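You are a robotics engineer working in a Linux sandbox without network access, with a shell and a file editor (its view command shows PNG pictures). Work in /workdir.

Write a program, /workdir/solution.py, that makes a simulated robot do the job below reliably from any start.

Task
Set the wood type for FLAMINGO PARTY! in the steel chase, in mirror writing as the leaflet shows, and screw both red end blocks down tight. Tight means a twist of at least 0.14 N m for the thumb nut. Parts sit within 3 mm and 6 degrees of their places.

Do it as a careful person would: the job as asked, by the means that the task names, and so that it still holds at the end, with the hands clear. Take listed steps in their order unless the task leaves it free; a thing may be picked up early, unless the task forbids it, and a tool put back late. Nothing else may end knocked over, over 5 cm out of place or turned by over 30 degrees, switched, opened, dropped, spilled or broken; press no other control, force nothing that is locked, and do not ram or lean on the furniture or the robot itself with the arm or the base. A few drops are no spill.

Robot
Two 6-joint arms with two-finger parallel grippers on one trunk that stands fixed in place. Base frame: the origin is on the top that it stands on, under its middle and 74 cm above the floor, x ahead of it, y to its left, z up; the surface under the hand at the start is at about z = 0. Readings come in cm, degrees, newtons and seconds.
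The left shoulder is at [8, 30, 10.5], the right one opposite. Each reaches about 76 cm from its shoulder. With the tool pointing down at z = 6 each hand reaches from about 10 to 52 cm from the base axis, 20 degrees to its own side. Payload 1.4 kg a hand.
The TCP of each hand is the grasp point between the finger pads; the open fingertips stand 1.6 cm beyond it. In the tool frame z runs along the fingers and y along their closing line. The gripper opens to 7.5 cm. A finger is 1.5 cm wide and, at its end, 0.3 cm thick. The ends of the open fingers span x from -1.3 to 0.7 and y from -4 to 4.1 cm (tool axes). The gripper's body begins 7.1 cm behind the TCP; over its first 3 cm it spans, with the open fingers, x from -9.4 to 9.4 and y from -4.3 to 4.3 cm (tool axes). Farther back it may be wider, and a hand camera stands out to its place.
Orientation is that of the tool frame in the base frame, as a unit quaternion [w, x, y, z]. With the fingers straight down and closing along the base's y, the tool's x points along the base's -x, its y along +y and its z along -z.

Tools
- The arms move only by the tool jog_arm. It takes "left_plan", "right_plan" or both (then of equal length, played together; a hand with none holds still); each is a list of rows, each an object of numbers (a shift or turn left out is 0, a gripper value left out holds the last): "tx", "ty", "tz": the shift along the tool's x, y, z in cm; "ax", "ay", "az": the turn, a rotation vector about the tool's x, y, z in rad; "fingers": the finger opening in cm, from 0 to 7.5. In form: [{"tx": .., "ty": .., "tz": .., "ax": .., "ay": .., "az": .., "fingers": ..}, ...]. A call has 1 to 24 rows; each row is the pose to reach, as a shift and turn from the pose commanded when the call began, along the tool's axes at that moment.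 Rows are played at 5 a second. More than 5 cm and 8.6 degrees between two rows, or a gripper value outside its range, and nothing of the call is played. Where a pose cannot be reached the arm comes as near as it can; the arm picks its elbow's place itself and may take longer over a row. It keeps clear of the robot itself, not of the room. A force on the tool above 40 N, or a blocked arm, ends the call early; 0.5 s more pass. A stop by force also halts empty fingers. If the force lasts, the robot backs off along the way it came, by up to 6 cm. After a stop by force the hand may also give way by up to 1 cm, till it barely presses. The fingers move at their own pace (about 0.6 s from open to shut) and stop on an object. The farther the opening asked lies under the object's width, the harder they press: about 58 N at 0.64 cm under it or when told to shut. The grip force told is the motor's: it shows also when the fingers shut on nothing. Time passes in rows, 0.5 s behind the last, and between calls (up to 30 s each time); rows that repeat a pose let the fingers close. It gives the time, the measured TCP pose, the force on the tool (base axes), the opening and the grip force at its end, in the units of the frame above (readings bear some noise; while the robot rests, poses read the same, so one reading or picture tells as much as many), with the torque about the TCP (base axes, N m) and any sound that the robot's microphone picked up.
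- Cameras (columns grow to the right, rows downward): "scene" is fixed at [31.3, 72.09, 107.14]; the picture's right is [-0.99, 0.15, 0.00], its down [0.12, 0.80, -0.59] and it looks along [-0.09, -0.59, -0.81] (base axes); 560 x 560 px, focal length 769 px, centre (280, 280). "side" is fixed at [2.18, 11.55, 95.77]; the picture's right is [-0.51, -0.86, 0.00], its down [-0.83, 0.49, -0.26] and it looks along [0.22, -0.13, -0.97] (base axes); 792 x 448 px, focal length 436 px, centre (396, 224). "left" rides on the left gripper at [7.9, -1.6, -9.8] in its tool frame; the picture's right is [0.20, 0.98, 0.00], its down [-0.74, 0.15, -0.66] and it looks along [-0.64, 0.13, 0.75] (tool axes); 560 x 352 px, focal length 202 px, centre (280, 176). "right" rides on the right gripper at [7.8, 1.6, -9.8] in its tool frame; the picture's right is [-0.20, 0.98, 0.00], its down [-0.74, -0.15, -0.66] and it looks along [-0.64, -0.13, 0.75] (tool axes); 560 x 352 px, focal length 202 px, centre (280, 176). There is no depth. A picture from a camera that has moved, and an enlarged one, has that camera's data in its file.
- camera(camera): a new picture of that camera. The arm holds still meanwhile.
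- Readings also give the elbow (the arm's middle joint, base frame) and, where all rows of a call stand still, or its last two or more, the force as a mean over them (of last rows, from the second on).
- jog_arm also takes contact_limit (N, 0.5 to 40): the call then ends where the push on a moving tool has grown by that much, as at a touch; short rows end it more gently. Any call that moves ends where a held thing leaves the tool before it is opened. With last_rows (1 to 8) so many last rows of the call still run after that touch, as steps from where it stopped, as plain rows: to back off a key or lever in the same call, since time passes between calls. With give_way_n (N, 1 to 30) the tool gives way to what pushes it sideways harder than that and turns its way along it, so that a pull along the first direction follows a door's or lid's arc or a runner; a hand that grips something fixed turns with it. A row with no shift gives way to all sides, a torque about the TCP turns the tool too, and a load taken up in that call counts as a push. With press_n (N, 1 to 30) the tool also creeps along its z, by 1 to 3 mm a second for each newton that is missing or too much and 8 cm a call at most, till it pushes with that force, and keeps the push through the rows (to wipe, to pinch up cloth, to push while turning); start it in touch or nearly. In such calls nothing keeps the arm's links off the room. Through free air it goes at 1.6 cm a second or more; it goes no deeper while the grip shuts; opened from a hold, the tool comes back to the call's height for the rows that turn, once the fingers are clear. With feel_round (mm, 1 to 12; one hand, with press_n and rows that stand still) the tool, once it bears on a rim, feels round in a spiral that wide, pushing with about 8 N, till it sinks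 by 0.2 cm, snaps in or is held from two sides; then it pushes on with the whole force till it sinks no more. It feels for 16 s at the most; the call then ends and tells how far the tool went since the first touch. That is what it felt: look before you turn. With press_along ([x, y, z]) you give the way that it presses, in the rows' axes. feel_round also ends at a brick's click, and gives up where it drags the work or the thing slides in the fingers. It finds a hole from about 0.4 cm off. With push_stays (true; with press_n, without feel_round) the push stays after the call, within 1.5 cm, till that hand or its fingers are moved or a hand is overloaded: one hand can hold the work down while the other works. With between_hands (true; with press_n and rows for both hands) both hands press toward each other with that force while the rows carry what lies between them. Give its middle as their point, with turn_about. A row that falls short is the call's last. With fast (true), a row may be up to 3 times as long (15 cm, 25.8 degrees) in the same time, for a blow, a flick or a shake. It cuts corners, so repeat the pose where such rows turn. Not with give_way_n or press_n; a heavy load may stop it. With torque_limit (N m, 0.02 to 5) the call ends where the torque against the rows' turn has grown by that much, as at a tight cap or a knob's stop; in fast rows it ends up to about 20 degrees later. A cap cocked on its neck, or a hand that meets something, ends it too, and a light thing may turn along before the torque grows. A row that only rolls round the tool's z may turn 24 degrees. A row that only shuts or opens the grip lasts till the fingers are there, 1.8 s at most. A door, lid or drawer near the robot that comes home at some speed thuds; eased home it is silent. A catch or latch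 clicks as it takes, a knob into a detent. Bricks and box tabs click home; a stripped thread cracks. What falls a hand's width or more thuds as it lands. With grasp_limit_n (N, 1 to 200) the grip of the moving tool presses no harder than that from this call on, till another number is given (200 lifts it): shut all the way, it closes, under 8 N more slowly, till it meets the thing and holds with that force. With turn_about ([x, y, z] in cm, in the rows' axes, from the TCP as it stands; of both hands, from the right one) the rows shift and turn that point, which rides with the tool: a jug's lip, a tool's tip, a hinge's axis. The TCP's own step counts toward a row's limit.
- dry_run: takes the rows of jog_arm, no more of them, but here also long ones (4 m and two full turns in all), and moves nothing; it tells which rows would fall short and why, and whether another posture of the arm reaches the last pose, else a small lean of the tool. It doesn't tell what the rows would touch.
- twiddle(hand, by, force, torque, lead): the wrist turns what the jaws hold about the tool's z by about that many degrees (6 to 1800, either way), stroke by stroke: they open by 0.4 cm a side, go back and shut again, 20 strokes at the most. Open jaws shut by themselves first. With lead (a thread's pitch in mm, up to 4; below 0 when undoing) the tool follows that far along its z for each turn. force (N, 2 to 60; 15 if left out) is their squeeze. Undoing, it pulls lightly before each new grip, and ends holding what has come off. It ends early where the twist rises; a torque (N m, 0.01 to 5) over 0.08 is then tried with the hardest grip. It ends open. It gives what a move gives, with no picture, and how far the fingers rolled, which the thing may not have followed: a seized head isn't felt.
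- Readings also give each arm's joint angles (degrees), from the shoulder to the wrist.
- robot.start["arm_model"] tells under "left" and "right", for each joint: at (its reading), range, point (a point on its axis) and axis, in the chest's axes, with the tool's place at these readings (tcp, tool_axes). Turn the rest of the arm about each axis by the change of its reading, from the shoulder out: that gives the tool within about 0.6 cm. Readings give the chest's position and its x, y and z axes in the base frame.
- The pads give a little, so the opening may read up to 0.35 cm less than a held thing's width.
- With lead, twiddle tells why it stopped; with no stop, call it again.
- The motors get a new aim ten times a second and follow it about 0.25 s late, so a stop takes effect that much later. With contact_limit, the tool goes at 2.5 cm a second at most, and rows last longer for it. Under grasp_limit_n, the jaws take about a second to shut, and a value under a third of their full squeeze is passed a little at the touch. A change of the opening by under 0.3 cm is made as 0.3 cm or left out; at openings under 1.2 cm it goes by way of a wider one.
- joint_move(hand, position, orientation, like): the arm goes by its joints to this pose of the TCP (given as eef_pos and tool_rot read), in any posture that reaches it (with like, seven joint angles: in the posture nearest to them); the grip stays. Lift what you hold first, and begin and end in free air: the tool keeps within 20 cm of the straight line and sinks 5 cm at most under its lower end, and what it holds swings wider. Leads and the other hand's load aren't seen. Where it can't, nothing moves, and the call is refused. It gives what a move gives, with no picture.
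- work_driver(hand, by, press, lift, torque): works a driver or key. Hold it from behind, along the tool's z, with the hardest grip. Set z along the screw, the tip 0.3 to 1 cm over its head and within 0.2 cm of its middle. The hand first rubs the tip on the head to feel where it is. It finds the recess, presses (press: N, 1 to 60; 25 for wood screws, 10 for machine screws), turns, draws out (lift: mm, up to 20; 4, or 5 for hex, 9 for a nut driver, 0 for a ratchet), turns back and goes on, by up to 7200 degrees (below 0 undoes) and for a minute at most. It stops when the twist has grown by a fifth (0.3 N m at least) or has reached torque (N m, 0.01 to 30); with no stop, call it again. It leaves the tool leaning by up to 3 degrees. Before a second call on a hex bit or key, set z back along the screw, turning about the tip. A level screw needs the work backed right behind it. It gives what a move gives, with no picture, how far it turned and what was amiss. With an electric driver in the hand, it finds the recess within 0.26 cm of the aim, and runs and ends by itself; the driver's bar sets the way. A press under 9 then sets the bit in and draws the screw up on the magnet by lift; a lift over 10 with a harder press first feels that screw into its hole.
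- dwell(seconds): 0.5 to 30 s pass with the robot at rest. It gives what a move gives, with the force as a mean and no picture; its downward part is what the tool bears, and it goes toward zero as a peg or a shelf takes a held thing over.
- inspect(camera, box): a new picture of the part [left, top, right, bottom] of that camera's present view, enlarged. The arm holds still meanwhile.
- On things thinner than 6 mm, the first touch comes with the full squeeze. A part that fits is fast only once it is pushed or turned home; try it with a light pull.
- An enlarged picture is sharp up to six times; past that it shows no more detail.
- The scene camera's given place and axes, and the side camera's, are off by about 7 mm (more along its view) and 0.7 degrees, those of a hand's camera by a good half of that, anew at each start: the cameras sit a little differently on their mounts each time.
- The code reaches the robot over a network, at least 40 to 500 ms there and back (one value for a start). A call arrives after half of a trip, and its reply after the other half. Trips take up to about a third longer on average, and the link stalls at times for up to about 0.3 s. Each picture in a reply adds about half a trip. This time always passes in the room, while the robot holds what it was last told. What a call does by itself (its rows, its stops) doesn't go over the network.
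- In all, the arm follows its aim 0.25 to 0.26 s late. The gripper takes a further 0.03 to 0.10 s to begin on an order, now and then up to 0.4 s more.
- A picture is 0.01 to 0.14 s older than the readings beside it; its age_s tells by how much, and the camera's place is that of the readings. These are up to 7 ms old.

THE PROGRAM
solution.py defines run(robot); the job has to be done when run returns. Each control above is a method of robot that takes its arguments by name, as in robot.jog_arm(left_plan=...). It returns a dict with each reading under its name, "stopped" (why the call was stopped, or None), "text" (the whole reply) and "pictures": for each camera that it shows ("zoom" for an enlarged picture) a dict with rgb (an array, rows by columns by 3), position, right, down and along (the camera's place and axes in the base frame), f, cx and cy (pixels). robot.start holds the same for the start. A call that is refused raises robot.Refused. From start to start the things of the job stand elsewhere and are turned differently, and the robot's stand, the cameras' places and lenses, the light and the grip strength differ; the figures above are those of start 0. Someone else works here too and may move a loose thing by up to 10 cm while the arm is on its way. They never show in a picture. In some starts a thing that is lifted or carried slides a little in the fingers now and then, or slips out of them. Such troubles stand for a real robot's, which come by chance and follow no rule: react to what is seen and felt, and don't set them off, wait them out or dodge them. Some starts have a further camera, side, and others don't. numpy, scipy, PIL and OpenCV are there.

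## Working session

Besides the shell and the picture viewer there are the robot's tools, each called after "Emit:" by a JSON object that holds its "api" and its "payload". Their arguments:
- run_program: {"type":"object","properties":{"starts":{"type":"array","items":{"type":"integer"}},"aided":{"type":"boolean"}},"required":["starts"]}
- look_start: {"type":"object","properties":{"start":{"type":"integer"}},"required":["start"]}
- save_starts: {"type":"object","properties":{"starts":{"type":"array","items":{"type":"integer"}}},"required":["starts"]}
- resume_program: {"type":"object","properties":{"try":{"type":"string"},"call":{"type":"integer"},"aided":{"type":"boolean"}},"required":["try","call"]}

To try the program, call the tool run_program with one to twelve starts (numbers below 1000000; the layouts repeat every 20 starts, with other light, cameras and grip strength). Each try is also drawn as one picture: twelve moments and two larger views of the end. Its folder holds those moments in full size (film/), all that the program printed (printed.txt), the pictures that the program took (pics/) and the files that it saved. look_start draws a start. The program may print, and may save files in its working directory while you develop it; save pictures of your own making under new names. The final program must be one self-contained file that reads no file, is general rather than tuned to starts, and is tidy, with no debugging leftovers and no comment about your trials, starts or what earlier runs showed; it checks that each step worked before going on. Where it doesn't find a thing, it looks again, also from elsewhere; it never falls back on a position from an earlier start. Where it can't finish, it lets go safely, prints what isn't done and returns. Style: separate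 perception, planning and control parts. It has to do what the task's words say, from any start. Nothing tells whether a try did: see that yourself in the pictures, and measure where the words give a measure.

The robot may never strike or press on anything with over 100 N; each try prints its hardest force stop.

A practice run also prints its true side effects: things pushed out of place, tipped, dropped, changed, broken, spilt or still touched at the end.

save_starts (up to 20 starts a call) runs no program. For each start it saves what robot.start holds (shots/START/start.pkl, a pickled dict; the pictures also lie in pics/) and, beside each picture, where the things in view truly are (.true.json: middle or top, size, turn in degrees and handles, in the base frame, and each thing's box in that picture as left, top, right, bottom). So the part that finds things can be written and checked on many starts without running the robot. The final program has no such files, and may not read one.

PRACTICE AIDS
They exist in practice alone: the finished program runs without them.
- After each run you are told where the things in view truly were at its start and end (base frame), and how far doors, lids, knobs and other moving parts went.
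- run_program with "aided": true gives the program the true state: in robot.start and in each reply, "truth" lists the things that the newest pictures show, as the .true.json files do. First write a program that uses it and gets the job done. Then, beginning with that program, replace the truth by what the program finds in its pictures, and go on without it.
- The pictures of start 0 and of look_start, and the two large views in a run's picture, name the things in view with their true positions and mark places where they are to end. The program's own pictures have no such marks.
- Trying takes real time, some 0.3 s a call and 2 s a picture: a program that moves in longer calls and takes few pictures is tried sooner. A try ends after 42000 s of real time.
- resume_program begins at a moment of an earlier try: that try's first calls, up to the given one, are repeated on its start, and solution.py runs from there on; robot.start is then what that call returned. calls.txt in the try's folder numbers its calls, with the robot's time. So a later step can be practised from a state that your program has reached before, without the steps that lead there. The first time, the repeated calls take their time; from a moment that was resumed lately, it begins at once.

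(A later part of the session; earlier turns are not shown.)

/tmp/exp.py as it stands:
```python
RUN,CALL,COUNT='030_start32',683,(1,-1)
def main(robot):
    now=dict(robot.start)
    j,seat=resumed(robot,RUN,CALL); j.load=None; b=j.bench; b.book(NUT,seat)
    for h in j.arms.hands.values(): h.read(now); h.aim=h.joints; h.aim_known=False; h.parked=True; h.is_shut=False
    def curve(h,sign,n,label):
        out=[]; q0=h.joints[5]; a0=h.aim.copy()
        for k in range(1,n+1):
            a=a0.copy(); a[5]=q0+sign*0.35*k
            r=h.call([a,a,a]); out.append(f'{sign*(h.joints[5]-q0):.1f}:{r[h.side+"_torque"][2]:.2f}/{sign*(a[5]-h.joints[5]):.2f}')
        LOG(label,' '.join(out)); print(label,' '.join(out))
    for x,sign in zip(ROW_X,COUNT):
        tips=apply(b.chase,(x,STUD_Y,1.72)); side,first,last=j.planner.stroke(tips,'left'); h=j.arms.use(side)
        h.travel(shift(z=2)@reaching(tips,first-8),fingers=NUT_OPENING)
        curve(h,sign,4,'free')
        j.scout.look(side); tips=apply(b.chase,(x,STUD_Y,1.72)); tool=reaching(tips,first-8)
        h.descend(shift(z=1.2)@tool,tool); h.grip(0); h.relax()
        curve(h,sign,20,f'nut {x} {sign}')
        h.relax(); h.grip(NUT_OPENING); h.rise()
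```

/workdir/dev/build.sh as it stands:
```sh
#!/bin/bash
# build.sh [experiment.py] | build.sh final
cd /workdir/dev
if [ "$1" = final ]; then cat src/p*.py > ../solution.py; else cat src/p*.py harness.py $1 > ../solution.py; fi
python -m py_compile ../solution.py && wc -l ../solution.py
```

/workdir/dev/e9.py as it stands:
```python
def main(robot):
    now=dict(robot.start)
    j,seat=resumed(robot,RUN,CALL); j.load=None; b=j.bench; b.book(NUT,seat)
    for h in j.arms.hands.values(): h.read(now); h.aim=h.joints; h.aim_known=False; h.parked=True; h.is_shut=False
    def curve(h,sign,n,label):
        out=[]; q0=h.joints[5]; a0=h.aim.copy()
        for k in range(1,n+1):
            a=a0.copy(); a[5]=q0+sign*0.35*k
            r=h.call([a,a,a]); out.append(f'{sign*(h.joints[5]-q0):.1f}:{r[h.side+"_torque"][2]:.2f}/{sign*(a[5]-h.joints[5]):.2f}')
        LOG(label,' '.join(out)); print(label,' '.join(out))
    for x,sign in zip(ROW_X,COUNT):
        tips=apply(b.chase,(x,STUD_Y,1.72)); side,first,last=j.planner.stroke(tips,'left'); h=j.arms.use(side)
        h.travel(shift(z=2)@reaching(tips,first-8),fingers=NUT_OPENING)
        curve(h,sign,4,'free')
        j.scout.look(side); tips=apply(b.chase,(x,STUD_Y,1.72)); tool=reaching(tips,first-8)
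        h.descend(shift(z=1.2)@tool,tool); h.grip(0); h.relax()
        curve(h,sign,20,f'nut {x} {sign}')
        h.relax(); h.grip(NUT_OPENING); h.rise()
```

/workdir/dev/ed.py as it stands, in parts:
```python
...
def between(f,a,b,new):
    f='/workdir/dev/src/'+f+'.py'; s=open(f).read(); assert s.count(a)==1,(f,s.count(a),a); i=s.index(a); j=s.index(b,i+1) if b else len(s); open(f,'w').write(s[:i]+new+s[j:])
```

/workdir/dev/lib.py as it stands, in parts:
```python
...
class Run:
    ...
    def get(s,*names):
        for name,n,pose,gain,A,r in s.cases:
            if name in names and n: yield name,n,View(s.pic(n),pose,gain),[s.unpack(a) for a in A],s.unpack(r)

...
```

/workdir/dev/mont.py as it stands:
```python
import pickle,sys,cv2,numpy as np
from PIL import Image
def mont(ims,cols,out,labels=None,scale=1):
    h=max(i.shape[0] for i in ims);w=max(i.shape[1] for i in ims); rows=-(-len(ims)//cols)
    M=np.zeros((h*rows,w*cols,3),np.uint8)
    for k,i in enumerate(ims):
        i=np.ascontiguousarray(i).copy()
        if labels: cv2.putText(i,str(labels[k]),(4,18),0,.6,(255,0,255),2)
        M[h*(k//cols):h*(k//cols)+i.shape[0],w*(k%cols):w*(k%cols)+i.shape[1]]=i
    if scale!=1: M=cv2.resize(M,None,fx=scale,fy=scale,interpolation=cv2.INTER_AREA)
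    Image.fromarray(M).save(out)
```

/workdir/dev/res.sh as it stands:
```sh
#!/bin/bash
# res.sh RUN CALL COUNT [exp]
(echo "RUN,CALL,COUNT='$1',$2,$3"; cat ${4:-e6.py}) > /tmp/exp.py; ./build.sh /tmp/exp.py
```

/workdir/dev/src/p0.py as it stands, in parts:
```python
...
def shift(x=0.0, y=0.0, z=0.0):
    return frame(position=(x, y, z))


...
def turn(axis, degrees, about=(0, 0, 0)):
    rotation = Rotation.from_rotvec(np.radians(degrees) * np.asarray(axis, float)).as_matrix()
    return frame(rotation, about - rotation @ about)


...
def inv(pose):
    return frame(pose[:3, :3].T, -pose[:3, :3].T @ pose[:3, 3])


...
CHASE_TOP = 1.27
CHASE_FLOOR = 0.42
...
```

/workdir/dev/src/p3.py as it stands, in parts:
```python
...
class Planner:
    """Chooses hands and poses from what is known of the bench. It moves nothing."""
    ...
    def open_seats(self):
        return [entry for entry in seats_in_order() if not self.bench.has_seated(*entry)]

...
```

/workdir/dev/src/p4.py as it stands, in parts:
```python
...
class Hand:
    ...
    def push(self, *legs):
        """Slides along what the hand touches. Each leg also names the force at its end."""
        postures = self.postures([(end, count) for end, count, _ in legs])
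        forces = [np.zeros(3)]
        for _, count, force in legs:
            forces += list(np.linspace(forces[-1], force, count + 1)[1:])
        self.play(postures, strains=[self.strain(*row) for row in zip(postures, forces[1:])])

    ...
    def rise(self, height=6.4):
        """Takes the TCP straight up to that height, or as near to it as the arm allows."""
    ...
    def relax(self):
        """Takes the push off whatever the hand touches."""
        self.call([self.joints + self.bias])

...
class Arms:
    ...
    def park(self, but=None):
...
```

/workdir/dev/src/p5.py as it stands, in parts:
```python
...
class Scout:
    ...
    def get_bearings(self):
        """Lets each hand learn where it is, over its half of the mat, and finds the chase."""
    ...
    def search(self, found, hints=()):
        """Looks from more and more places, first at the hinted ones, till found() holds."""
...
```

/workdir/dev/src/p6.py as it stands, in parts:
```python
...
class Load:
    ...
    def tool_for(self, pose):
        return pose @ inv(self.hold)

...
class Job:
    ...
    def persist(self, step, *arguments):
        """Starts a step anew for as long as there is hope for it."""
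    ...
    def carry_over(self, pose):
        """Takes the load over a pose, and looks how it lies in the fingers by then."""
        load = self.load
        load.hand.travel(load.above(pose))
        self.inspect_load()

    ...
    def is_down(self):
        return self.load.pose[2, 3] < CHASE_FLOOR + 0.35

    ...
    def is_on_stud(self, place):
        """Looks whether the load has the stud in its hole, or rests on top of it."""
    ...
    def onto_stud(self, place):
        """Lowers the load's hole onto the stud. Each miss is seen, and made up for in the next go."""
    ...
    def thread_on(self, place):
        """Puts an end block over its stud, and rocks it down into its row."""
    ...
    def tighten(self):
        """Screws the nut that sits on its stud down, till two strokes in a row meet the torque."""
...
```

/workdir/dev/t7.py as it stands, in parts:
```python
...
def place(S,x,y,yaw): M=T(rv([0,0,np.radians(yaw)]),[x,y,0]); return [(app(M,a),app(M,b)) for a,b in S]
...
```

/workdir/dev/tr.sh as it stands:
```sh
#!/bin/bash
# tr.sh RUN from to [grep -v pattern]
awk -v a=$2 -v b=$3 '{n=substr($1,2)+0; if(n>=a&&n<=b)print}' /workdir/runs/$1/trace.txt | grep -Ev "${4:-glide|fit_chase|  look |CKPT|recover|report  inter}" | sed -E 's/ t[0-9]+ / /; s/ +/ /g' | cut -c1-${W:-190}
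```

```bash
cd /workdir/dev; python - <<'E'
from lib import *
r=Run('031_start32')
for n,c in enumerate(r.calls):
    if c and c[0]!='camera':
        d=c[2]; s='left' if 'left_plan' in c[1] or c[1].get('hand')=='left' else 'right'
        row=c[1].get(s+'_plan',[{}])[-1]
        print(n,c[0][:3],s[0],'az%.2f'%np.degrees(row.get('az',0)),d[s+'_joint angles'],d[s+'_wrist_force'],d[s+'_torque'],d[s+'_width'],{k[:30]:v for k,v in d.items() if 'mean' in k and s in k},(d['stopped'] or '')[:40])
print(r.calls[30][2]['text'])
E
```

```text
1 joi l az0.00 [-12.0, 2.4, 0.0, 104.6, 75.2, 88.3, -0.5] [0.1, 1.0, 0.2] [-0.01, 0.02, -0.01] 2.83 {} 
2 jog l az-39.02 [34.8, 26.2, 0.0, 87.3, 68.8, 86.7, 85.2] [-1.6, 0.4, -0.5] [0.01, -0.01, -0.03] 2.83 {} 
3 jog l az-0.10 [34.8, 26.3, 0.0, 87.4, 68.8, 86.7, 85.2] [-1.3, 0.7, -0.6] [-0.02, -0.01, 0.01] 2.83 {'left_mean force': [-1.15, 0.82, -0.31]} 
4 jog l az-0.35 [34.8, 26.7, 0.0, 86.6, 68.9, 86.7, 85.7] [-0.2, 1.0, 0.4] [0.0, 0.02, -0.01] 2.83 {'left_mean force': [-0.86, 0.39, 0.09]} 
5 jog l az-0.35 [34.9, 26.7, 0.0, 86.6, 68.8, 86.7, 86.2] [0.0, -0.8, 0.8] [-0.01, -0.01, 0.02] 2.83 {'left_mean force': [0.32, 0.22, -0.13]} 
6 jog l az-0.35 [34.9, 26.7, 0.0, 86.6, 68.8, 86.7, 86.2] [-0.9, 0.3, -0.1] [0.04, 0.02, 0.01] 2.83 {'left_mean force': [-0.11, 0.17, -0.01]} 
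8 jog l az1.63 [34.9, 26.7, 0.0, 88.4, 67.0, 86.9, 85.5] [0.2, -0.3, 0.7] [-0.03, 0.03, 0.03] 2.83 {} 
9 jog l az0.02 [35.0, 27.1, 0.0, 91.0, 64.0, 86.9, 85.5] [-0.4, 0.3, 0.5] [0.03, 0.04, 0.02] 2.83 {} 
10 jog l az0.00 [35.0, 27.1, 0.0, 91.0, 64.1, 86.9, 85.4] [0.2, 0.0, -0.1] [0.11, 0.11, 0.09] 1.81 {'left_mean force': [-0.07, -0.29, 0.03]} 
11 jog l az-0.57 [34.9, 27.1, 0.0, 91.0, 64.1, 86.9, 85.5] [-0.4, 0.2, 0.2] [0.0, -0.04, 0.07] 1.81 {} 
12 jog l az-0.16 [35.0, 27.1, 0.0, 91.0, 64.1, 86.9, 85.5] [-0.4, 0.8, 1.4] [-0.01, -0.03, 0.05] 1.81 {'left_mean force': [-0.07, 0.71, 0.13]} 
13 jog l az-0.35 [35.0, 27.1, 0.0, 91.0, 64.1, 86.9, 85.7] [-0.8, 0.9, 0.0] [-0.11, -0.1, 0.07] 1.81 {'left_mean force': [0.09, 0.72, 0.58]} 
14 jog l az-0.35 [34.9, 27.1, 0.0, 91.0, 64.1, 86.9, 85.8] [-0.2, 1.6, 0.0] [-0.16, -0.11, 0.06] 1.81 {'left_mean force': [-0.94, 0.8, 0.21]} 
15 jog l az-0.35 [35.0, 27.1, 0.0, 91.0, 64.2, 86.9, 86.3] [-0.7, 0.8, -0.8] [-0.18, -0.08, 0.01] 1.81 {'left_mean force': [-0.64, 1.39, 0.11]} 
16 jog l az-0.35 [35.0, 27.1, 0.0, 91.0, 64.2, 86.9, 86.4] [-1.2, 1.7, 0.4] [-0.15, -0.07, 0.06] 1.81 {'left_mean force': [-0.6, 0.81, 0.24]} 
17 jog l az-0.35 [35.0, 27.1, 0.0, 91.0, 64.2, 86.9, 86.8] [0.2, 0.4, 2.1] [0.08, -0.07, 0.05] 1.81 {'left_mean force': [-0.46, 1.11, 2.09]} 
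18 jog l az-0.35 [34.9, 27.1, 0.0, 91.0, 64.3, 86.9, 87.1] [-0.3, 2.3, -0.7] [-0.16, -0.15, 0.0] 1.81 {'left_mean force': [-1.46, 1.07, -0.38]} 
19 jog l az-0.35 [35.0, 27.1, 0.0, 91.0, 64.3, 86.9, 87.4] [-0.5, 0.6, 0.3] [0.05, 0.0, -0.04] 1.81 {'left_mean force': [-0.2, 0.16, 0.27]} 
20 jog l az-0.35 [35.0, 27.1, 0.0, 91.0, 64.3, 86.9, 87.8] [-1.2, 0.0, 0.4] [-0.2, -0.12, -0.01] 1.81 {'left_mean force': [-0.52, 0.79, 0.2]} 
21 jog l az-0.35 [35.0, 27.1, 0.0, 91.0, 64.4, 86.9, 87.9] [-0.9, -0.2, 0.1] [0.02, -0.04, -0.08] 1.81 {'left_mean force': [-0.44, 0.62, 0.21]} 
22 jog l az-0.35 [35.0, 27.1, 0.0, 91.0, 64.4, 86.9, 88.1] [-1.0, 1.5, 0.0] [-0.21, -0.09, -0.02] 1.81 {'left_mean force': [-0.99, 0.92, -0.23]} 
23 jog l az-0.35 [35.0, 27.1, 0.0, 91.0, 64.5, 86.9, 88.5] [-0.2, -0.1, 0.5] [-0.02, -0.02, -0.08] 1.81 {'left_mean force': [-0.48, 1.07, -0.11]} 
24 jog l az-0.35 [35.0, 27.1, 0.0, 91.0, 64.5, 86.9, 88.6] [-1.1, -0.1, -1.1] [-0.16, -0.2, -0.04] 1.81 {'left_mean force': [-0.95, 0.86, -0.19]} 
25 jog l az-0.35 [35.0, 27.1, 0.0, 91.0, 64.5, 86.9, 89.0] [-0.7, 1.5, -0.4] [-0.11, -0.07, -0.08] 1.81 {'left_mean force': [-0.8, 0.57, -0.15]} 
26 jog l az-0.35 [35.0, 27.1, 0.0, 91.0, 64.6, 86.9, 89.2] [-1.2, 0.4, 0.0] [0.01, -0.07, -0.11] 1.81 {'left_mean force': [-1.21, 0.56, 0.08]} 
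27 jog l az-0.35 [35.0, 27.1, 0.0, 91.0, 64.6, 86.9, 89.5] [-1.3, 0.7, 0.8] [-0.1, -0.1, -0.08] 1.81 {'left_mean force': [-0.77, 0.79, 0.15]} 
28 jog l az-0.35 [35.0, 27.1, 0.0, 91.0, 64.6, 86.9, 89.7] [-0.3, 1.3, 0.0] [-0.12, -0.09, -0.12] 1.81 {'left_mean force': [-0.68, 0.79, 0.1]} 
29 jog l az-0.35 [34.9, 27.1, 0.0, 91.0, 64.7, 86.9, 90.1] [-0.9, 0.2, -0.6] [-0.15, -0.08, -0.1] 1.81 {'left_mean force': [-1.02, 1.01, 0.1]} 
30 jog l az-0.35 [34.9, 27.1, 0.0, 91.0, 64.8, 86.9, 90.2] [-0.7, 0.5, -0.6] [-0.08, -0.07, -0.1] 1.81 {'left_mean force': [-1.88, 1.17, -0.73]} 
31 jog l az-0.35 [34.8, 27.1, 0.0, 91.0, 64.8, 86.9, 90.4] [-0.5, 0.6, -0.3] [-0.01, -0.04, -0.14] 1.81 {'left_mean force': [-1.02, 1.2, 0.37]} 
32 jog l az1.77 [34.8, 27.1, 0.0, 91.0, 64.8, 86.9, 90.3] [-0.6, 0.0, 0.0] [0.02, -0.05, 0.07] 1.81 {} 
33 jog l az0.00 [34.8, 27.1, 0.0, 91.0, 64.9, 86.9, 90.3] [0.2, -0.3, 0.2] [-0.02, -0.01, 0.0] 2.81 {'left_mean force': [-0.67, 0.69, -0.43]} 
34 jog l az0.04 [34.6, 26.1, 0.0, 86.1, 71.0, 86.9, 90.2] [-0.4, -0.6, -0.7] [0.03, 0.0, -0.01] 2.81 {} 
35 jog l az-0.04 [34.7, 26.1, 0.0, 85.3, 71.7, 86.9, 90.2] [0.3, -0.5, -0.4] [0.0, -0.03, -0.03] 2.81 {} 
36 jog l az43.64 [-11.8, 3.2, 0.0, 103.6, 75.8, 87.9, 0.4] [-1.0, 0.4, 1.2] [0.02, -0.01, 0.02] 2.81 {} 
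37 joi r az0.00 [-31.6, 2.5, 0.0, 103.7, 72.4, 92.4, -5.1] [0.3, 0.0, 0.8] [-0.03, -0.01, -0.03] 2.83 {} 
38 jog r az-108.44 [53.7, 37.4, 0.0, 67.1, 74.1, 90.5, -27.9] [-0.9, -1.4, -0.3] [-0.03, -0.01, 0.01] 2.83 {} 
39 jog r az-9.00 [60.7, 40.9, 0.0, 63.3, 74.2, 90.4, -29.8] [-0.3, -1.0, -0.2] [0.0, 0.0, -0.01] 2.83 {} 
40 jog r az0.04 [60.7, 40.9, 0.0, 63.3, 74.1, 90.4, -29.9] [-0.9, -0.9, 0.2] [-0.02, -0.02, -0.03] 2.83 {'right_mean force': [-0.31, -1.4, -0.16]} 
41 jog r az-0.35 [60.7, 41.0, 0.0, 63.2, 74.0, 90.4, -30.4] [0.2, -1.0, 0.0] [-0.02, -0.02, -0.01] 2.83 {'right_mean force': [0.02, -0.36, -0.07]} 
42 jog r az-0.35 [60.7, 41.5, 0.0, 62.3, 74.7, 90.3, -30.6] [0.0, -1.4, -0.8] [0.03, -0.01, -0.01] 2.83 {'right_mean force': [-0.53, -1.43, -0.38]} 
43 jog r az-0.35 [60.7, 41.4, 0.0, 62.4, 74.5, 90.4, -30.7] [-0.2, -0.1, 0.7] [-0.01, -0.05, -0.03] 2.83 {'right_mean force': [-0.16, 0.11, -0.05]} 
45 jog r az1.72 [60.5, 41.4, 0.0, 63.2, 73.3, 90.2, -30.1] [-0.7, 0.7, 0.1] [0.02, 0.02, 0.05] 2.83 {} 
46 jog r az-0.27 [60.6, 41.4, 0.0, 63.7, 72.7, 90.4, -30.1] [1.3, 0.2, 0.0] [-0.03, 0.02, -0.02] 2.83 {} 
47 jog r az0.07 [60.6, 41.3, 0.0, 64.4, 72.4, 90.4, -30.0] [1.4, 1.5, -0.2] [-0.02, -0.01, -0.05] 2.83 {} 
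48 jog r az-0.01 [60.7, 41.3, 0.0, 67.0, 69.8, 90.4, -30.0] [0.5, 1.5, 0.1] [0.01, 0.01, 0.03] 2.83 {} 
49 jog r az0.00 [60.7, 41.2, 0.0, 67.4, 69.4, 90.6, -30.1] [0.5, 0.8, 1.1] [0.01, 0.05, 0.08] 1.84 {'right_mean force': [0.84, 1.2, 0.67]} 
50 jog r az-0.37 [60.5, 41.2, 0.0, 67.5, 69.3, 90.6, -30.1] [-0.5, 0.9, 2.0] [-0.12, -0.13, 0.06] 1.84 {} 
51 jog r az-0.30 [60.6, 41.2, 0.0, 67.5, 69.3, 90.6, -30.2] [0.0, 1.4, 2.0] [0.01, 0.07, -0.02] 1.84 {'right_mean force': [0.1, 1.12, 2.31]} 
52 jog r az-0.35 [60.6, 41.2, 0.0, 67.5, 69.3, 90.6, -30.3] [-0.2, -0.1, 2.0] [0.06, 0.03, 0.05] 1.84 {'right_mean force': [-0.05, 0.4, 1.84]} 
53 jog r az-0.35 [60.6, 41.2, 0.0, 67.5, 69.3, 90.5, -30.6] [-0.1, 0.8, 3.7] [-0.08, -0.04, -0.02] 1.84 {'right_mean force': [-0.04, 1.32, 3.02]} 
54 jog r az-0.35 [60.6, 41.1, 0.0, 67.7, 69.1, 90.5, -30.8] [0.3, 2.0, 2.3] [-0.06, -0.09, 0.03] 1.84 {'right_mean force': [0.45, 1.4, 2.65]} 
55 jog r az-0.35 [60.6, 41.1, 0.0, 67.7, 69.2, 90.4, -31.1] [0.1, 0.4, 2.4] [0.01, -0.13, 0.01] 1.84 {'right_mean force': [-0.71, 1.39, 2.56]} 
56 jog r az-0.35 [60.6, 41.1, 0.0, 67.7, 69.2, 90.4, -31.4] [-1.0, -0.7, 2.0] [0.06, -0.04, 0.02] 1.84 {'right_mean force': [-0.32, 0.11, 2.65]} 
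57 jog r az-0.35 [60.6, 41.1, 0.0, 67.7, 69.2, 90.3, -31.7] [-0.4, 0.5, 2.9] [-0.04, -0.07, -0.03] 1.84 {'right_mean force': [-0.86, 0.57, 2.44]} 
58 jog r az-0.35 [60.6, 41.0, 0.0, 67.7, 69.2, 90.3, -32.1] [-0.4, 1.1, 2.5] [0.06, -0.06, -0.03] 1.84 {'right_mean force': [-0.45, 1.22, 2.22]} 
59 jog r az-0.35 [60.6, 41.0, 0.0, 67.8, 69.2, 90.2, -32.6] [0.2, 0.9, 2.7] [0.08, -0.1, 0.0] 1.81 {'right_mean force': [-1.07, 0.86, 2.08]} 
60 jog r az-0.35 [60.6, 41.0, 0.0, 67.8, 69.2, 90.2, -32.7] [-1.4, 1.7, 2.8] [0.0, -0.17, 0.02] 1.81 {'right_mean force': [-0.64, 1.59, 3.53]} 
61 jog r az-0.35 [60.6, 40.9, 0.0, 68.0, 69.1, 90.1, -33.2] [-1.8, -0.5, 0.1] [-0.1, -0.17, 0.0] 1.81 {'right_mean force': [-1.61, 0.01, 1.05]} 
62 jog r az-0.35 [60.7, 40.9, 0.0, 68.0, 69.0, 90.2, -33.4] [-1.3, 0.2, 0.6] [-0.05, -0.09, -0.01] 1.81 {'right_mean force': [-0.87, 0.54, 0.83]} 
63 jog r az-0.35 [60.7, 40.9, 0.0, 68.0, 69.1, 90.2, -33.6] [-0.8, 1.1, 0.5] [0.0, -0.06, -0.02] 1.81 {'right_mean force': [-0.86, 0.86, 0.78]} 
64 jog r az-0.35 [60.7, 40.9, 0.0, 68.0, 69.1, 90.2, -34.2] [-1.1, 0.4, 1.2] [0.04, -0.03, -0.04] 1.81 {'right_mean force': [-1.14, 1.13, 0.81]} 
65 jog r az-0.35 [60.8, 40.9, 0.0, 68.0, 69.1, 90.2, -34.3] [-0.8, 0.5, 0.4] [-0.03, -0.09, 0.0] 1.81 {'right_mean force': [-0.97, 0.26, 0.37]} 
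66 jog r az-0.35 [60.7, 40.6, 0.0, 68.5, 68.7, 90.1, -34.8] [-1.2, 1.6, 3.0] [-0.1, -0.08, -0.05] 1.81 {'right_mean force': [-0.89, 1.51, 2.08]} 
67 jog r az-0.35 [60.7, 40.6, 0.0, 68.4, 68.8, 90.1, -35.1] [-2.9, 0.8, 1.3] [-0.06, -0.08, -0.1] 1.81 {'right_mean force': [-1.57, 0.08, 1.47]} 
68 jog r az-0.35 [60.7, 40.6, 0.0, 68.4, 68.8, 90.1, -35.2] [-1.5, 0.0, 1.8] [-0.07, -0.16, -0.08] 1.81 {'right_mean force': [-1.2, 0.31, 1.15]} 
69 jog r az-0.35 [60.7, 40.7, 0.0, 68.4, 68.9, 90.0, -35.6] [-1.9, -0.2, -0.9] [-0.06, -0.08, -0.06] 1.81 {'right_mean force': [-1.87, -0.2, 0.44]} 
70 jog r az-0.35 [60.7, 40.8, 0.0, 68.2, 69.1, 90.0, -35.9] [-2.1, 0.1, -1.0] [-0.07, -0.18, -0.08] 1.81 {'right_mean force': [-2.15, -0.71, -0.4]} 
71 jog r az1.20 [60.7, 40.7, 0.0, 68.3, 68.9, 89.9, -35.9] [-1.1, 0.9, 0.9] [-0.05, -0.11, 0.08] 1.81 {} 
72 jog r az0.00 [60.7, 40.7, 0.0, 68.4, 68.8, 89.8, -35.9] [0.2, 1.3, 1.4] [-0.01, -0.03, 0.03] 2.81 {'right_mean force': [-0.05, 0.91, 1.28]} 
73 jog r az-0.07 [60.5, 40.3, 0.0, 62.0, 75.9, 89.8, -36.2] [0.4, 0.1, -0.6] [0.01, 0.02, -0.01] 2.81 {} 
t: 1319.5
left_eef_pos: [33.54, 4.3, 4.01]
left_tool_rot: [-0.035, -0.464, 0.885, 0.01]
left_wrist_force: [-0.7, 0.5, -0.6]
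left_mean force: [-1.88, 1.17, -0.73]
left_torque: [-0.08, -0.07, -0.1]
left_width: 1.81
left_finger_force: 57.1
left_joint angles: [34.9, 27.1, 0.0, 91.0, 64.8, 86.9, 90.2]
left_elbow: [17.51, 22.01, 34.0]
right_eef_pos: [26.35, -43.79, 11.7]
right_tool_rot: [0.005, 0.229, 0.973, -0.024]
right_wrist_force: [-0.6, 0.0, -0.4]
right_mean force: [0.22, 0.2, -0.1]
right_torque: [0.02, 0.0, 0.0]
right_width: 2.83
right_finger_force: 0.0
right_joint angles: [-31.6, 2.5, 0.0, 103.7, 72.4, 92.4, -5.1]
right_elbow: [8.7, -31.6, 36.9]
left joints allow a turn about the tool's z of: [220.0, -20.0]
chest position: [0.01, 0.01, 10.5]
chest axes: [[1.0, 0.0, 0.0], [0.0, 1.0, 0.0], [0.0, 0.0, 1.0]]
```

```bash
cd /workdir/dev; sed -i 's/sign\*0.35\*k/sign*1.0*k/; s/curve(h,sign,20,/curve(h,sign,32,/; s/curve(h,sign,4,/curve(h,sign,2,/; s/first-8/first-40/g' e9.py; ./res.sh 030_start32 683 "(1,-1)" e9.py
```

```text
2668 ../solution.py
```

Emit:
{"api": "resume_program", "payload": {"try": "030_start32", "call": 810}}

```text
start 32: the program ran to its end; ended at 1409 s after 94 calls; force stops 0; side effects: none; picture: runs/032_start32/film.png
truly, at the start (base frame, cm): type chase middle [30.8, -4.3, 1.7], turned -91.0 degrees; letter block middle [26.1, -26.6, 1.8], turned -91.0 degrees; letter block middle [33.1, -21.0, 1.8], turned -91.0 degrees; letter block middle [40.6, 17.5, 1.8], turned -91.0 degrees; letter block middle [33.1, -26.6, 1.8], turned -91.0 degrees; letter block middle [49.3, 4.7, 1.8], turned 153.0 degrees; letter block middle [33.0, -32.2, 1.8], turned -91.0 degrees; letter block middle [40.1, -26.7, 1.8], turned -91.0 degrees; letter block middle [33.6, 17.6, 1.8], turned -91.0 degrees; flamingo block middle [33.7, 23.2, 1.8], turned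 -91.0 degrees; letter block middle [26.5, 12.0, 1.8], turned -91.0 degrees; letter block middle [27.7, -35.3, 1.8], turned -128.0 degrees; letter block middle [33.5, 12.0, 1.8], turned -91.0 degrees; letter block middle [26.1, -21.0, 1.8], turned -91.0 degrees; letter block middle [26.7, 23.2, 1.8], turned -91.0 degrees; exclamation block middle [40.1, -21.1, 1.8], turned -91.0 degrees
truly, at the end (base frame, cm): type chase middle [31.0, -4.6, 1.7], turned -91.0 degrees; letter block middle [33.5, -13.2, 2.2], turned -91.0 degrees; letter block middle [33.5, -11.6, 2.2], turned -91.0 degrees; letter block middle [33.6, -7.8, 2.2], turned -91.0 degrees; letter block middle [33.7, -6.2, 2.2], turned 89.0 degrees; letter block middle [33.6, -4.7, 2.2], turned -91.0 degrees; letter block middle [33.7, -2.9, 2.2], turned -91.0 degrees; letter block middle [33.7, -0.9, 2.2], turned -91.0 degrees; letter block middle [33.5, -9.9, 2.2], turned -91.0 degrees; letter block middle [28.3, -3.5, 2.2], turned -91.0 degrees; exclamation block middle [28.3, -2.0, 2.2], turned -91.0 degrees; balloon block middle [28.4, -0.5, 2.2], turned -91.0 degrees; end block middle [33.8, 2.6, 2.0], turned -91.0 degrees; end block middle [28.4, 2.7, 1.9], turned -90.0 degrees; thumb nut middle [28.4, 3.8, 2.4], turned 47.0 degrees; thumb nut middle [33.8, 3.7, 2.4], turned -25.0 degrees
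free 0.5:0.04/0.49 1.6:0.00/0.44
nut 2.7 1 0.0:-0.03/1.00 0.6:-0.10/1.45 1.3:-0.11/1.73 1.7:-0.17/2.25 2.5:-0.24/2.48 3.5:-0.29/2.49 4.0:-0.30/3.02 5.0:-0.35/3.01 5.9:-0.29/3.06 7.0:-0.25/3.00 7.8:-0.22/3.20 9.4:-0.21/2.62 10.5:-0.22/2.50 11.5:-0.13/2.55 12.5:-0.14/2.54 13.5:-0.12/2.53 14.8:-0.14/2.15 16.0:-0.10/2.04 17.0:-0.10/2.04 17.8:-0.05/2.22 18.8:-0.10/2.17 20.0:-0.09/1.95 21.0:-0.08/1.98 21.9:-0.07/2.15 23.0:-0.09/2.02 23.8:-0.05/2.18 24.9:-0.02/2.06 26.1:-0.01/1.92 27.3:-0.01/1.71 28.0:-0.05/1.96 29.0:-0.02/2.02 30.1:-0.03/1.95
free 0.6:0.02/0.37 1.6:-0.02/0.37
nut -2.7 -1 0.6:-0.04/0.42 1.1:-0.04/0.90 2.0:-0.09/0.99 2.7:-0.07/1.33 3.2:-0.10/1.77 3.9:-0.18/2.15 4.7:-0.27/2.34 5.1:-0.27/2.89 5.9:-0.33/3.10 7.2:-0.28/2.82 8.3:-0.27/2.72 9.2:-0.26/2.83 10.2:-0.26/2.76 11.0:-0.23/2.95 12.3:-0.18/2.70 13.4:-0.20/2.60 14.6:-0.21/2.35 15.6:-0.14/2.45 16.5:-0.14/2.52 17.9:-0.12/2.13 18.7:-0.16/2.29 19.8:-0.10/2.23 20.9:-0.05/2.11 21.9:-0.09/2.07 22.9:-0.10/2.12 24.1:-0.08/1.92 25.2:-0.08/1.82 26.1:-0.07/1.91 26.9:-0.05/2.08 28.0:-0.05/2.01 29.0:-0.06/1.95 30.1:-0.05/1.95
calls 94 t 1408.5 cpu 1
```

```bash
cd /workdir/dev; W=150 ./tr.sh 030_start27 498 522 'fit_chase|look |recognise'; echo; W=150 ./tr.sh 030_start27 556 592 'fit_chase|look |recognise'
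```

```text
#498 glide left [-7.79 6.71 5.22 y-89.6 t20.1] err [0.18 0. 0.04] [-0.1 -0.3 0.2] F [ 0.7 -0.2 0. ] w 2.51
#499 glide left [-7.79 6.71 5.22 y-89.6 t20.1] err [-0.03 0.03 0.03] [ 0.1 -0. -0.1] F [0.4 0.1 0.4] w 2.51
#500 glide left [-7.79 6.71 3.97 y-89.6 t20.1] err [-0.02 -0.03 0.09] [ 0.1 0.1 -0. ] F [-1. 0.2 -1. ] w 2.51
#503 fit_held -> <end block q0.92 [-7.78 8.47 1.55 y-0.3 t0.1]>
#503 onto_stud [-2.70 8.36 0.42 y0.0 t0.0] -> True
#504 glide left [-7.78 6.63 2.93 y-89.5 t19.9] err [-0.08 0.07 0.77] [-0.1 -0.1 -0.1] F [-0.2 0.1 7.3] w 2.51
#507 fit_held -> <end block q0.90 [-7.80 8.52 1.29 y-0.3 t0.4]>
#508 glide left [-7.78 6.70 3.00 y-89.5 t20.3] err [0.02 0.03 0.71] [-0.3 0.1 -0.3] F [0.6 0.1 6.6] w 2.51
#511 fit_held -> <end block q0.92 [-7.80 8.36 1.18 y-0.7 t0.2]>
#512 glide left [-7.78 6.62 2.90 y-89.5 t20.5] err [-0.03 0.12 0.53] [-0.5 -0.1 -0.2] F [-0.8 0. -0.1] w 2.51
#515 fit_held -> <end block q0.88 [-7.78 8.37 0.94 y0.3 t1.4]>
#515 thread_on [-2.70 8.31 0.42 y0.0 t0.0] -> False
#516 glide left [-7.82 6.70 6.46 y-89.8 t21.0] err [ 0.06 -0.08 -0.11] [ 0. 0. -0.] F [-0.1 -0.2 -0.3] w 2.51
#517 glide left [-6.32 39.15 11.10 y0.0 t0.0] err [ 0.14 -0.11 0. ] [-0.3 -0.2 -0.3] F [1.3 0.5 0.2] w 2.51
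#520 glide right [0.07 0.05 11.60 y36.0 t0.0] err [-0.04 -0.12 -0.05] [ 0.1 0.2 -0.1] F [-1.1 -0.2 -1. ] w 7.47
#521 find_chase -> [-5.07 0.16 0.00 y-0.1 t0.0]
#521 look_at [0 0] -> True
#521 bring_to_seat RAISED Interrupted("the end block doesn't go into its place as it is held")
#522 grip left 0 w 2.51 [-6.20 39.04 11.10 y-0.3 t0.4]
#522 recover -> None

#556 fit_held -> <end block q0.91 [-7.81 8.77 3.46 y1.2 t0.7]>
#557 glide right [-7.83 5.77 5.45 y88.9 t9.4] err [-0.13 0.1 -0.02] [0.2 0.3 0.2] F [0.4 1.2 0.7] w 2.51
#558 glide right [-7.83 5.77 5.45 y88.9 t9.4] err [-0.05 -0.02 -0.03] [ 0.1 0.1 -0.1] F [-0.2 -0.2 -0.2] w 2.51
#559 glide right [-7.83 5.77 4.20 y88.9 t9.4] err [-0.01 -0.06 -0.12] [-0.2 0.2 -0.1] F [-1.1 -1. 0.2] w 2.51
#562 fit_held -> <end block q0.85 [-7.73 8.53 1.24 y-0.4 t1.4]>
#562 onto_stud [-2.70 8.36 0.42 y0.0 t0.0] -> True
#563 glide right [-7.83 5.80 3.26 y89.1 t8.0] err [-0.08 0.06 0.62] [ 0.5 -0. 0. ] F [-0.7 -0.8 4.1] w 2.48
#566 fit_held -> <end block q0.85 [-7.71 8.55 1.16 y-0.3 t1.3]>
#567 glide right [-7.83 5.87 3.22 y89.2 t7.2] err [-0.13 0.02 0.59] [ 0.3 -0.4 0.1] F [-0.9 -1.5 7.2] w 2.48
#570 fit_held -> <end block q0.86 [-7.70 8.60 1.13 y-0.5 t2.3]>
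#571 glide right [-7.80 5.94 3.18 y89.5 t5.5] err [-0.11 0.01 0.71] [ 0.4 -0.2 -0. ] F [-0.5 -0.2 5.7] w 2.48
#574 fit_held -> <end block q0.87 [-7.72 8.55 1.20 y-0.5 t1.6]>
#574 thread_on [-2.70 8.31 0.42 y0.0 t0.0] -> False
#576 glide right [-7.81 5.90 6.45 y89.3 t5.8] err [-0.11 -0.08 -0.19] [-0. 0.1 -0. ] F [-0.7 -0.4 -0.4] w 2.48
#577 glide right [0.07 0.05 11.60 y36.0 t0.0] err [ 0.01 -0. -0.05] [ 0. -0.2 0.3] F [-0.6 -0.6 -0.4] w 2.48
#578 find_chase -> [-5.06 0.15 0.00 y-0.2 t0.0]
#578 look_at [0 0] -> True
#580 glide right [-7.77 5.95 6.25 y89.6 t4.4] err [ 0.08 -0.02 -0.11] [-0.1 0.1 -0.2] F [ 0.3 0.4 -0.5] w 2.48
#582 fit_held -> <end block q0.92 [-7.46 8.35 3.28 y-0.6 t2.0]>
#583 glide right [-7.81 5.88 5.40 y89.4 t6.0] err [-0.03 -0.06 -0.02] [-0.2 -0. 0.1] F [0.8 0.9 0.5] w 2.48
#584 glide right [-7.81 5.88 4.15 y89.4 t6.0] err [ 0.08 -0.05 0.13] [-0.2 -0.1 0.2] F [0.4 0.6 0.1] w 2.48
#587 fit_held -> <end block q0.89 [-7.72 8.51 1.59 y-0.0 t0.8]>
#587 onto_stud [-2.70 8.36 0.42 y0.0 t0.0] -> True
#588 glide right [-7.77 5.89 3.18 y89.5 t5.1] err [-0.14 -0.03 -0.12] [-0.1 0.4 0. ] F [ 0.2 -0.1 3. ] w 2.48
#588 thread_on [-2.70 8.31 0.42 y0.0 t0.0] -> True
#590 grip right 3.50 w 3.50 [-7.82 5.84 3.11 y89.4 t5.0]
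#591 glide right [-7.82 5.84 6.61 y89.4 t5.0] err [-0.02 0.06 -0.1 ] [-0.3 0.2 0.1] F [ 0.3 -0.1 -1. ] w 3.50
#591 bring_to_seat [-2.70 8.31 0.42 y0.0 t0.0] -> None
```

```bash
cd /workdir/dev; cat > t65.py <<'E'
import re,glob,sys,numpy as np
for f in sorted(sum((glob.glob(f'/workdir/runs/{r}_start*/trace.txt') for r in sys.argv[1:]),[])):
    out=[];on=False;ch=None
    for l in open(f):
        m=re.search(r'(?:fit|find)_chase -> \[(\S+) (\S+) \S+ y(\S+)',l)
        if m: ch=list(map(float,m.groups()))
        m=re.search(r'fit_held -> <end block q(\S+) \[(\S+) (\S+) (\S+) y(\S+) t(\S+)\]',l)
        if m:
            q,x,y,z,yaw,t=map(float,m.groups()); a=np.radians(ch[2]); dx,dy=x-ch[0],y-ch[1]; X=np.cos(a)*dx+np.sin(a)*dy; Y=-np.sin(a)*dx+np.cos(a)*dy
            if z<2.6: out.append(f'({X-2.7*np.sign(X):+.2f} {Y-8.31:+.2f} z{z:.2f} {yaw-ch[2]:+.1f})')
        m=re.search(r'thread_on .* -> (\w+)',l)
        if m: out.append(m.group(1)[0]+' |')
    print(f.split('/')[-2][4:],' '.join(out))
E
python t65.py 028 029 030
```

```text
start10 (+0.15 -0.01 z2.17 -0.2) (+0.01 -0.03 z1.48 +0.2) T | (+0.02 +0.02 z1.61 -0.2) (+0.09 -0.48 z-0.05 -1.2) T |
start13 (-0.03 +0.09 z2.07 +0.1) (+0.13 +1.08 z0.71 -1.4) (+0.16 +2.07 z0.36 -0.8) T | (+0.08 -0.60 z0.29 -2.5) (-0.12 +0.42 z0.85 -0.1) (-0.12 -1.17 z0.93 +0.4) (-0.32 -2.25 z0.96 -1.2) F | (-0.04 +0.09 z2.05 +0.3) (+0.05 -0.41 z0.43 -1.2) (-0.06 -0.72 z0.67 -0.7) (-0.05 -0.85 z0.44 +1.4) (+0.01 -0.78 z0.35 +0.8) F | (+0.08 +0.06 z1.40 -0.1) (+0.28 -0.59 z-0.21 -1.8) T |
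start14 (-0.18 +0.03 z2.07 -0.1) (+0.32 +0.05 z2.24 +0.4) (+0.06 -0.01 z1.53 -0.4) (+0.22 -1.78 z-0.27 +1.0) T | (-0.16 +0.23 z2.10 +0.2) (+0.14 +0.77 z0.87 -0.6) (+0.18 +1.82 z-0.16 +0.5) T |
start15 (+0.10 +0.87 z1.05 -2.1) T | (+0.10 -0.22 z0.18 -1.2) (+0.10 +1.17 z0.11 +0.8) (+0.11 +1.29 z0.19 +0.6) (-0.06 -1.21 z0.45 -0.7) F | (+0.01 +0.14 z1.50 -0.1) T |
start16 (+0.05 +0.00 z1.44 -0.2) (+0.07 -0.04 z1.23 +0.2) (+0.07 -0.14 z1.22 -0.3) (-0.02 -0.17 z0.85 +0.4) F | (+0.21 +0.13 z2.21 +0.5) (-0.04 -0.08 z1.58 -0.1) (-0.08 -0.05 z1.27 +0.0) T | (-0.06 +0.01 z1.52 -0.5) T |
start17 (-0.06 -0.08 z1.53 -0.2) (-0.08 +0.00 z1.26 +0.1) (-0.06 -0.10 z1.22 -0.5) T | (-0.04 +0.16 z1.66 -0.3) (-0.06 -0.06 z1.28 -0.1) T |
start19 (-0.07 -0.10 z1.45 -0.4) (-0.07 -0.03 z1.28 +0.5) T | (-0.02 -0.10 z1.45 -0.1) (-0.07 -0.02 z1.27 +0.3) T |
start24 (+0.04 -0.03 z1.52 -0.1) T | (-0.10 +0.14 z2.11 +0.2) (+0.07 +0.12 z2.29 -0.1) (-0.07 +0.10 z2.27 +0.1) (-0.02 +0.02 z1.55 +0.1) T |
start26 (-0.08 +0.00 z1.45 -0.3) (-0.07 -0.02 z1.24 -0.1) (-0.07 -0.07 z1.21 -0.3) (-0.04 -0.16 z0.87 +0.6) F | (+0.07 +0.10 z2.23 +0.0) (-0.09 +0.02 z1.48 +0.1) (-0.07 -0.02 z1.25 +0.0) T | (-0.05 +0.13 z1.56 -0.3) T |
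start33 (-0.02 +0.01 z1.61 -0.4) (+0.05 +0.01 z1.23 +0.0) (-0.05 +0.11 z1.25 -0.4) T | (+0.01 -0.02 z1.47 +0.1) (-0.01 +0.03 z1.17 -0.2) T |
start20 (-0.02 -0.03 z1.40 +0.0) T | (-0.00 -0.03 z1.39 -0.3) (-0.06 -0.02 z1.25 +0.3) T |
start22 (-0.06 -0.02 z1.37 -0.3) (-0.06 -0.02 z1.24 -0.2) (-0.03 -0.04 z1.23 +0.7) T | (-0.06 -0.04 z1.29 +0.0) (-0.04 -0.03 z1.25 +0.0) T |
start25 (+0.03 +0.08 z1.57 +0.1) (+0.04 +0.02 z1.26 +0.2) T | (-0.03 +0.01 z2.12 +0.0) (-0.05 +0.03 z1.40 +0.3) (-0.05 +0.00 z1.26 +0.3) (-0.03 -0.08 z1.22 -0.1) (-0.05 -0.09 z1.24 +0.1) F | (+0.04 +0.06 z2.15 -0.1) (+0.02 +0.03 z1.46 +0.2) (+0.07 -0.02 z1.24 -0.3) T |
start27 (+0.01 +0.22 z1.61 +0.1) T | (-0.02 +0.01 z1.55 -0.2) (-0.04 +0.06 z1.29 -0.2) (-0.04 -0.10 z1.18 -0.6) (-0.02 -0.09 z0.94 +0.4) F | (+0.05 +0.05 z1.24 -0.3) (+0.07 +0.07 z1.16 -0.2) (+0.07 +0.12 z1.13 -0.4) (+0.07 +0.06 z1.20 -0.4) F | (+0.02 +0.02 z1.59 +0.2) T |
start29 (-0.06 -0.11 z1.39 -0.4) (-0.08 -0.03 z1.30 +0.3) (-0.04 -0.10 z1.25 -0.1) T | (-0.03 +0.17 z1.44 +0.0) T |
start31 (+0.04 -0.11 z1.43 -0.3) (-0.02 -0.02 z1.33 +0.4) (+0.07 -0.09 z1.25 -0.6) (+0.05 -0.05 z1.28 -0.1) F | (-0.03 +0.01 z1.31 +0.0) T | (-0.07 +0.11 z2.13 +0.0) (-0.06 -0.04 z1.44 +0.0) (-0.06 -0.06 z1.27 +0.1) T |
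start32 (-0.01 -0.05 z1.52 -0.2) (-0.07 +0.04 z1.27 +0.3) T | (+0.01 +0.20 z1.80 -0.3) (-0.07 +0.01 z1.25 -0.4) T |
start38 (-0.05 +0.22 z2.22 +0.0) (+0.02 -0.01 z1.89 -0.4) T | (-0.12 +0.21 z2.23 -0.2) (-0.05 -0.08 z2.15 -0.1) (+0.12 +0.30 z2.26 +0.0) (+0.03 -0.01 z1.47 -0.6) T |
```

```bash
cd /workdir/dev; cat e2.py e8.py; python - <<'E'
from ed import *
between('p6','    def thread_on(self, place):','    def tighten(self):','''    def thread_on(self, place):
        """Puts an end block over its stud. If the walls catch it, it is eased in edge first, and rocked."""
        load, hand = self.load, self.load.hand
        if not self.onto_stud(shift(y=0.05) @ place):
            return False
        for angle in (0, 2, 4):
            chase = self.bench.chase
            side = 1 if (inv(chase) @ load.pose)[0, 3] > place[0, 3] else -1
            aside = side * chase[:3, 0]
            tilted = load.tool_for(chase @ shift(z=CHASE_TOP - CHASE_FLOOR - 0.15) @ place @ turn(Y, -4 * side))
            hand.push((tilted, 4, -Z + 1.5 * aside), (tilted, 4, -1.5 * Z - 2.5 * aside),
                      *[(load.tool_for(chase @ place @ turn(Z, share * angle)), rows, -2.5 * Z - lean * aside)
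                        for share, rows, lean in ((0, 4, 1.5), (1, 3, 0), (-1, 6, 0), (0, 3, 0))[:4 if angle else 2]])
            if self.is_down() or self.is_on_stud(place) and self.is_down():
                return True
        return False

''')
E
sed -n '/def thread_on/,/def tighten/p' src/p6.py | tail -5; cat ed.py
```

```text
def main(robot):
    j=Job(robot); j.scout.get_bearings(); f=Planner.open_seats
    Planner.open_seats=lambda p:[e for e in f(p) if e[0].body!='wood']
    while j.planner.open_seats(): j.persist(j.install_next)
    j.arms.park()
def with_drops(chance,seed):
    rng=np.random.default_rng(seed); carry=Job.carry_over; dropped={}
    def carry_over(j,pose):
        load=j.load; hand=load.hand; key=len(j.bench.seated); goal=load.above(pose)
        if dropped.get(key,0)<1 and distance(hand.pose,goal)>5 and rng.random()<chance:
            dropped[key]=dropped.get(key,0)+1
            end=hand.model.joints_for([goal])[0][0]; share=rng.uniform(0.35,1.0); more=min(share+5/distance(hand.pose,goal),1)
            a,b=(hand.model.tool(hand.joints+s*(end-hand.joints)) for s in (share,more)); a[2,3]=b[2,3]=goal[2,3]
            hand.travel(a); LOG('DROP',load.shape,load.pose); hand.glide((b,2),fingers=load.span+1.2)
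            raise Interrupted('dropped')
        return carry(j,pose)
    Job.carry_over=carry_over
def main(robot):
    with_drops(0.6,int(abs(robot.start['left_eef_pos'][0])*100)); j=Job(robot); j.scout.get_bearings(); f=Planner.open_seats
    Planner.open_seats=lambda p:[e for e in f(p) if e[0].body!='wood']
    while j.planner.open_seats(): j.persist(j.install_next)
    j.arms.park()
            if self.is_down() or self.is_on_stud(place) and self.is_down():
                return True
        return False

    def tighten(self):
def sub(f,a,b):
    f='/workdir/dev/src/'+f+'.py'; s=open(f).read(); assert s.count(a)==1,(f,s.count(a),a); open(f,'w').write(s.replace(a,b))
def between(f,a,b,new):
    f='/workdir/dev/src/'+f+'.py'; s=open(f).read(); assert s.count(a)==1,(f,s.count(a),a); i=s.index(a); j=s.index(b,i+1) if b else len(s); open(f,'w').write(s[:i]+new+s[j:])
```

```bash
cd /workdir/dev; cat > e10.py <<'E'
def main(robot):
    j=Job(robot); j.scout.get_bearings(); f=Planner.open_seats; t=Job.thread_on
    Planner.open_seats=lambda p:[e for e in f(p) if e[0].body=='red']
    def thrice(j,place):
        for k in range(2):
            t(j,place); j.load.hand.relax(); j.load.hand.rise(); j.carry_over(j.bench.chase@place)
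        return t(j,place)
    Job.thread_on=thrice
    while j.planner.open_seats(): j.persist(j.install_next)
    j.arms.park()
E
./build.sh e10.py
```

```text
2664 ../solution.py
```

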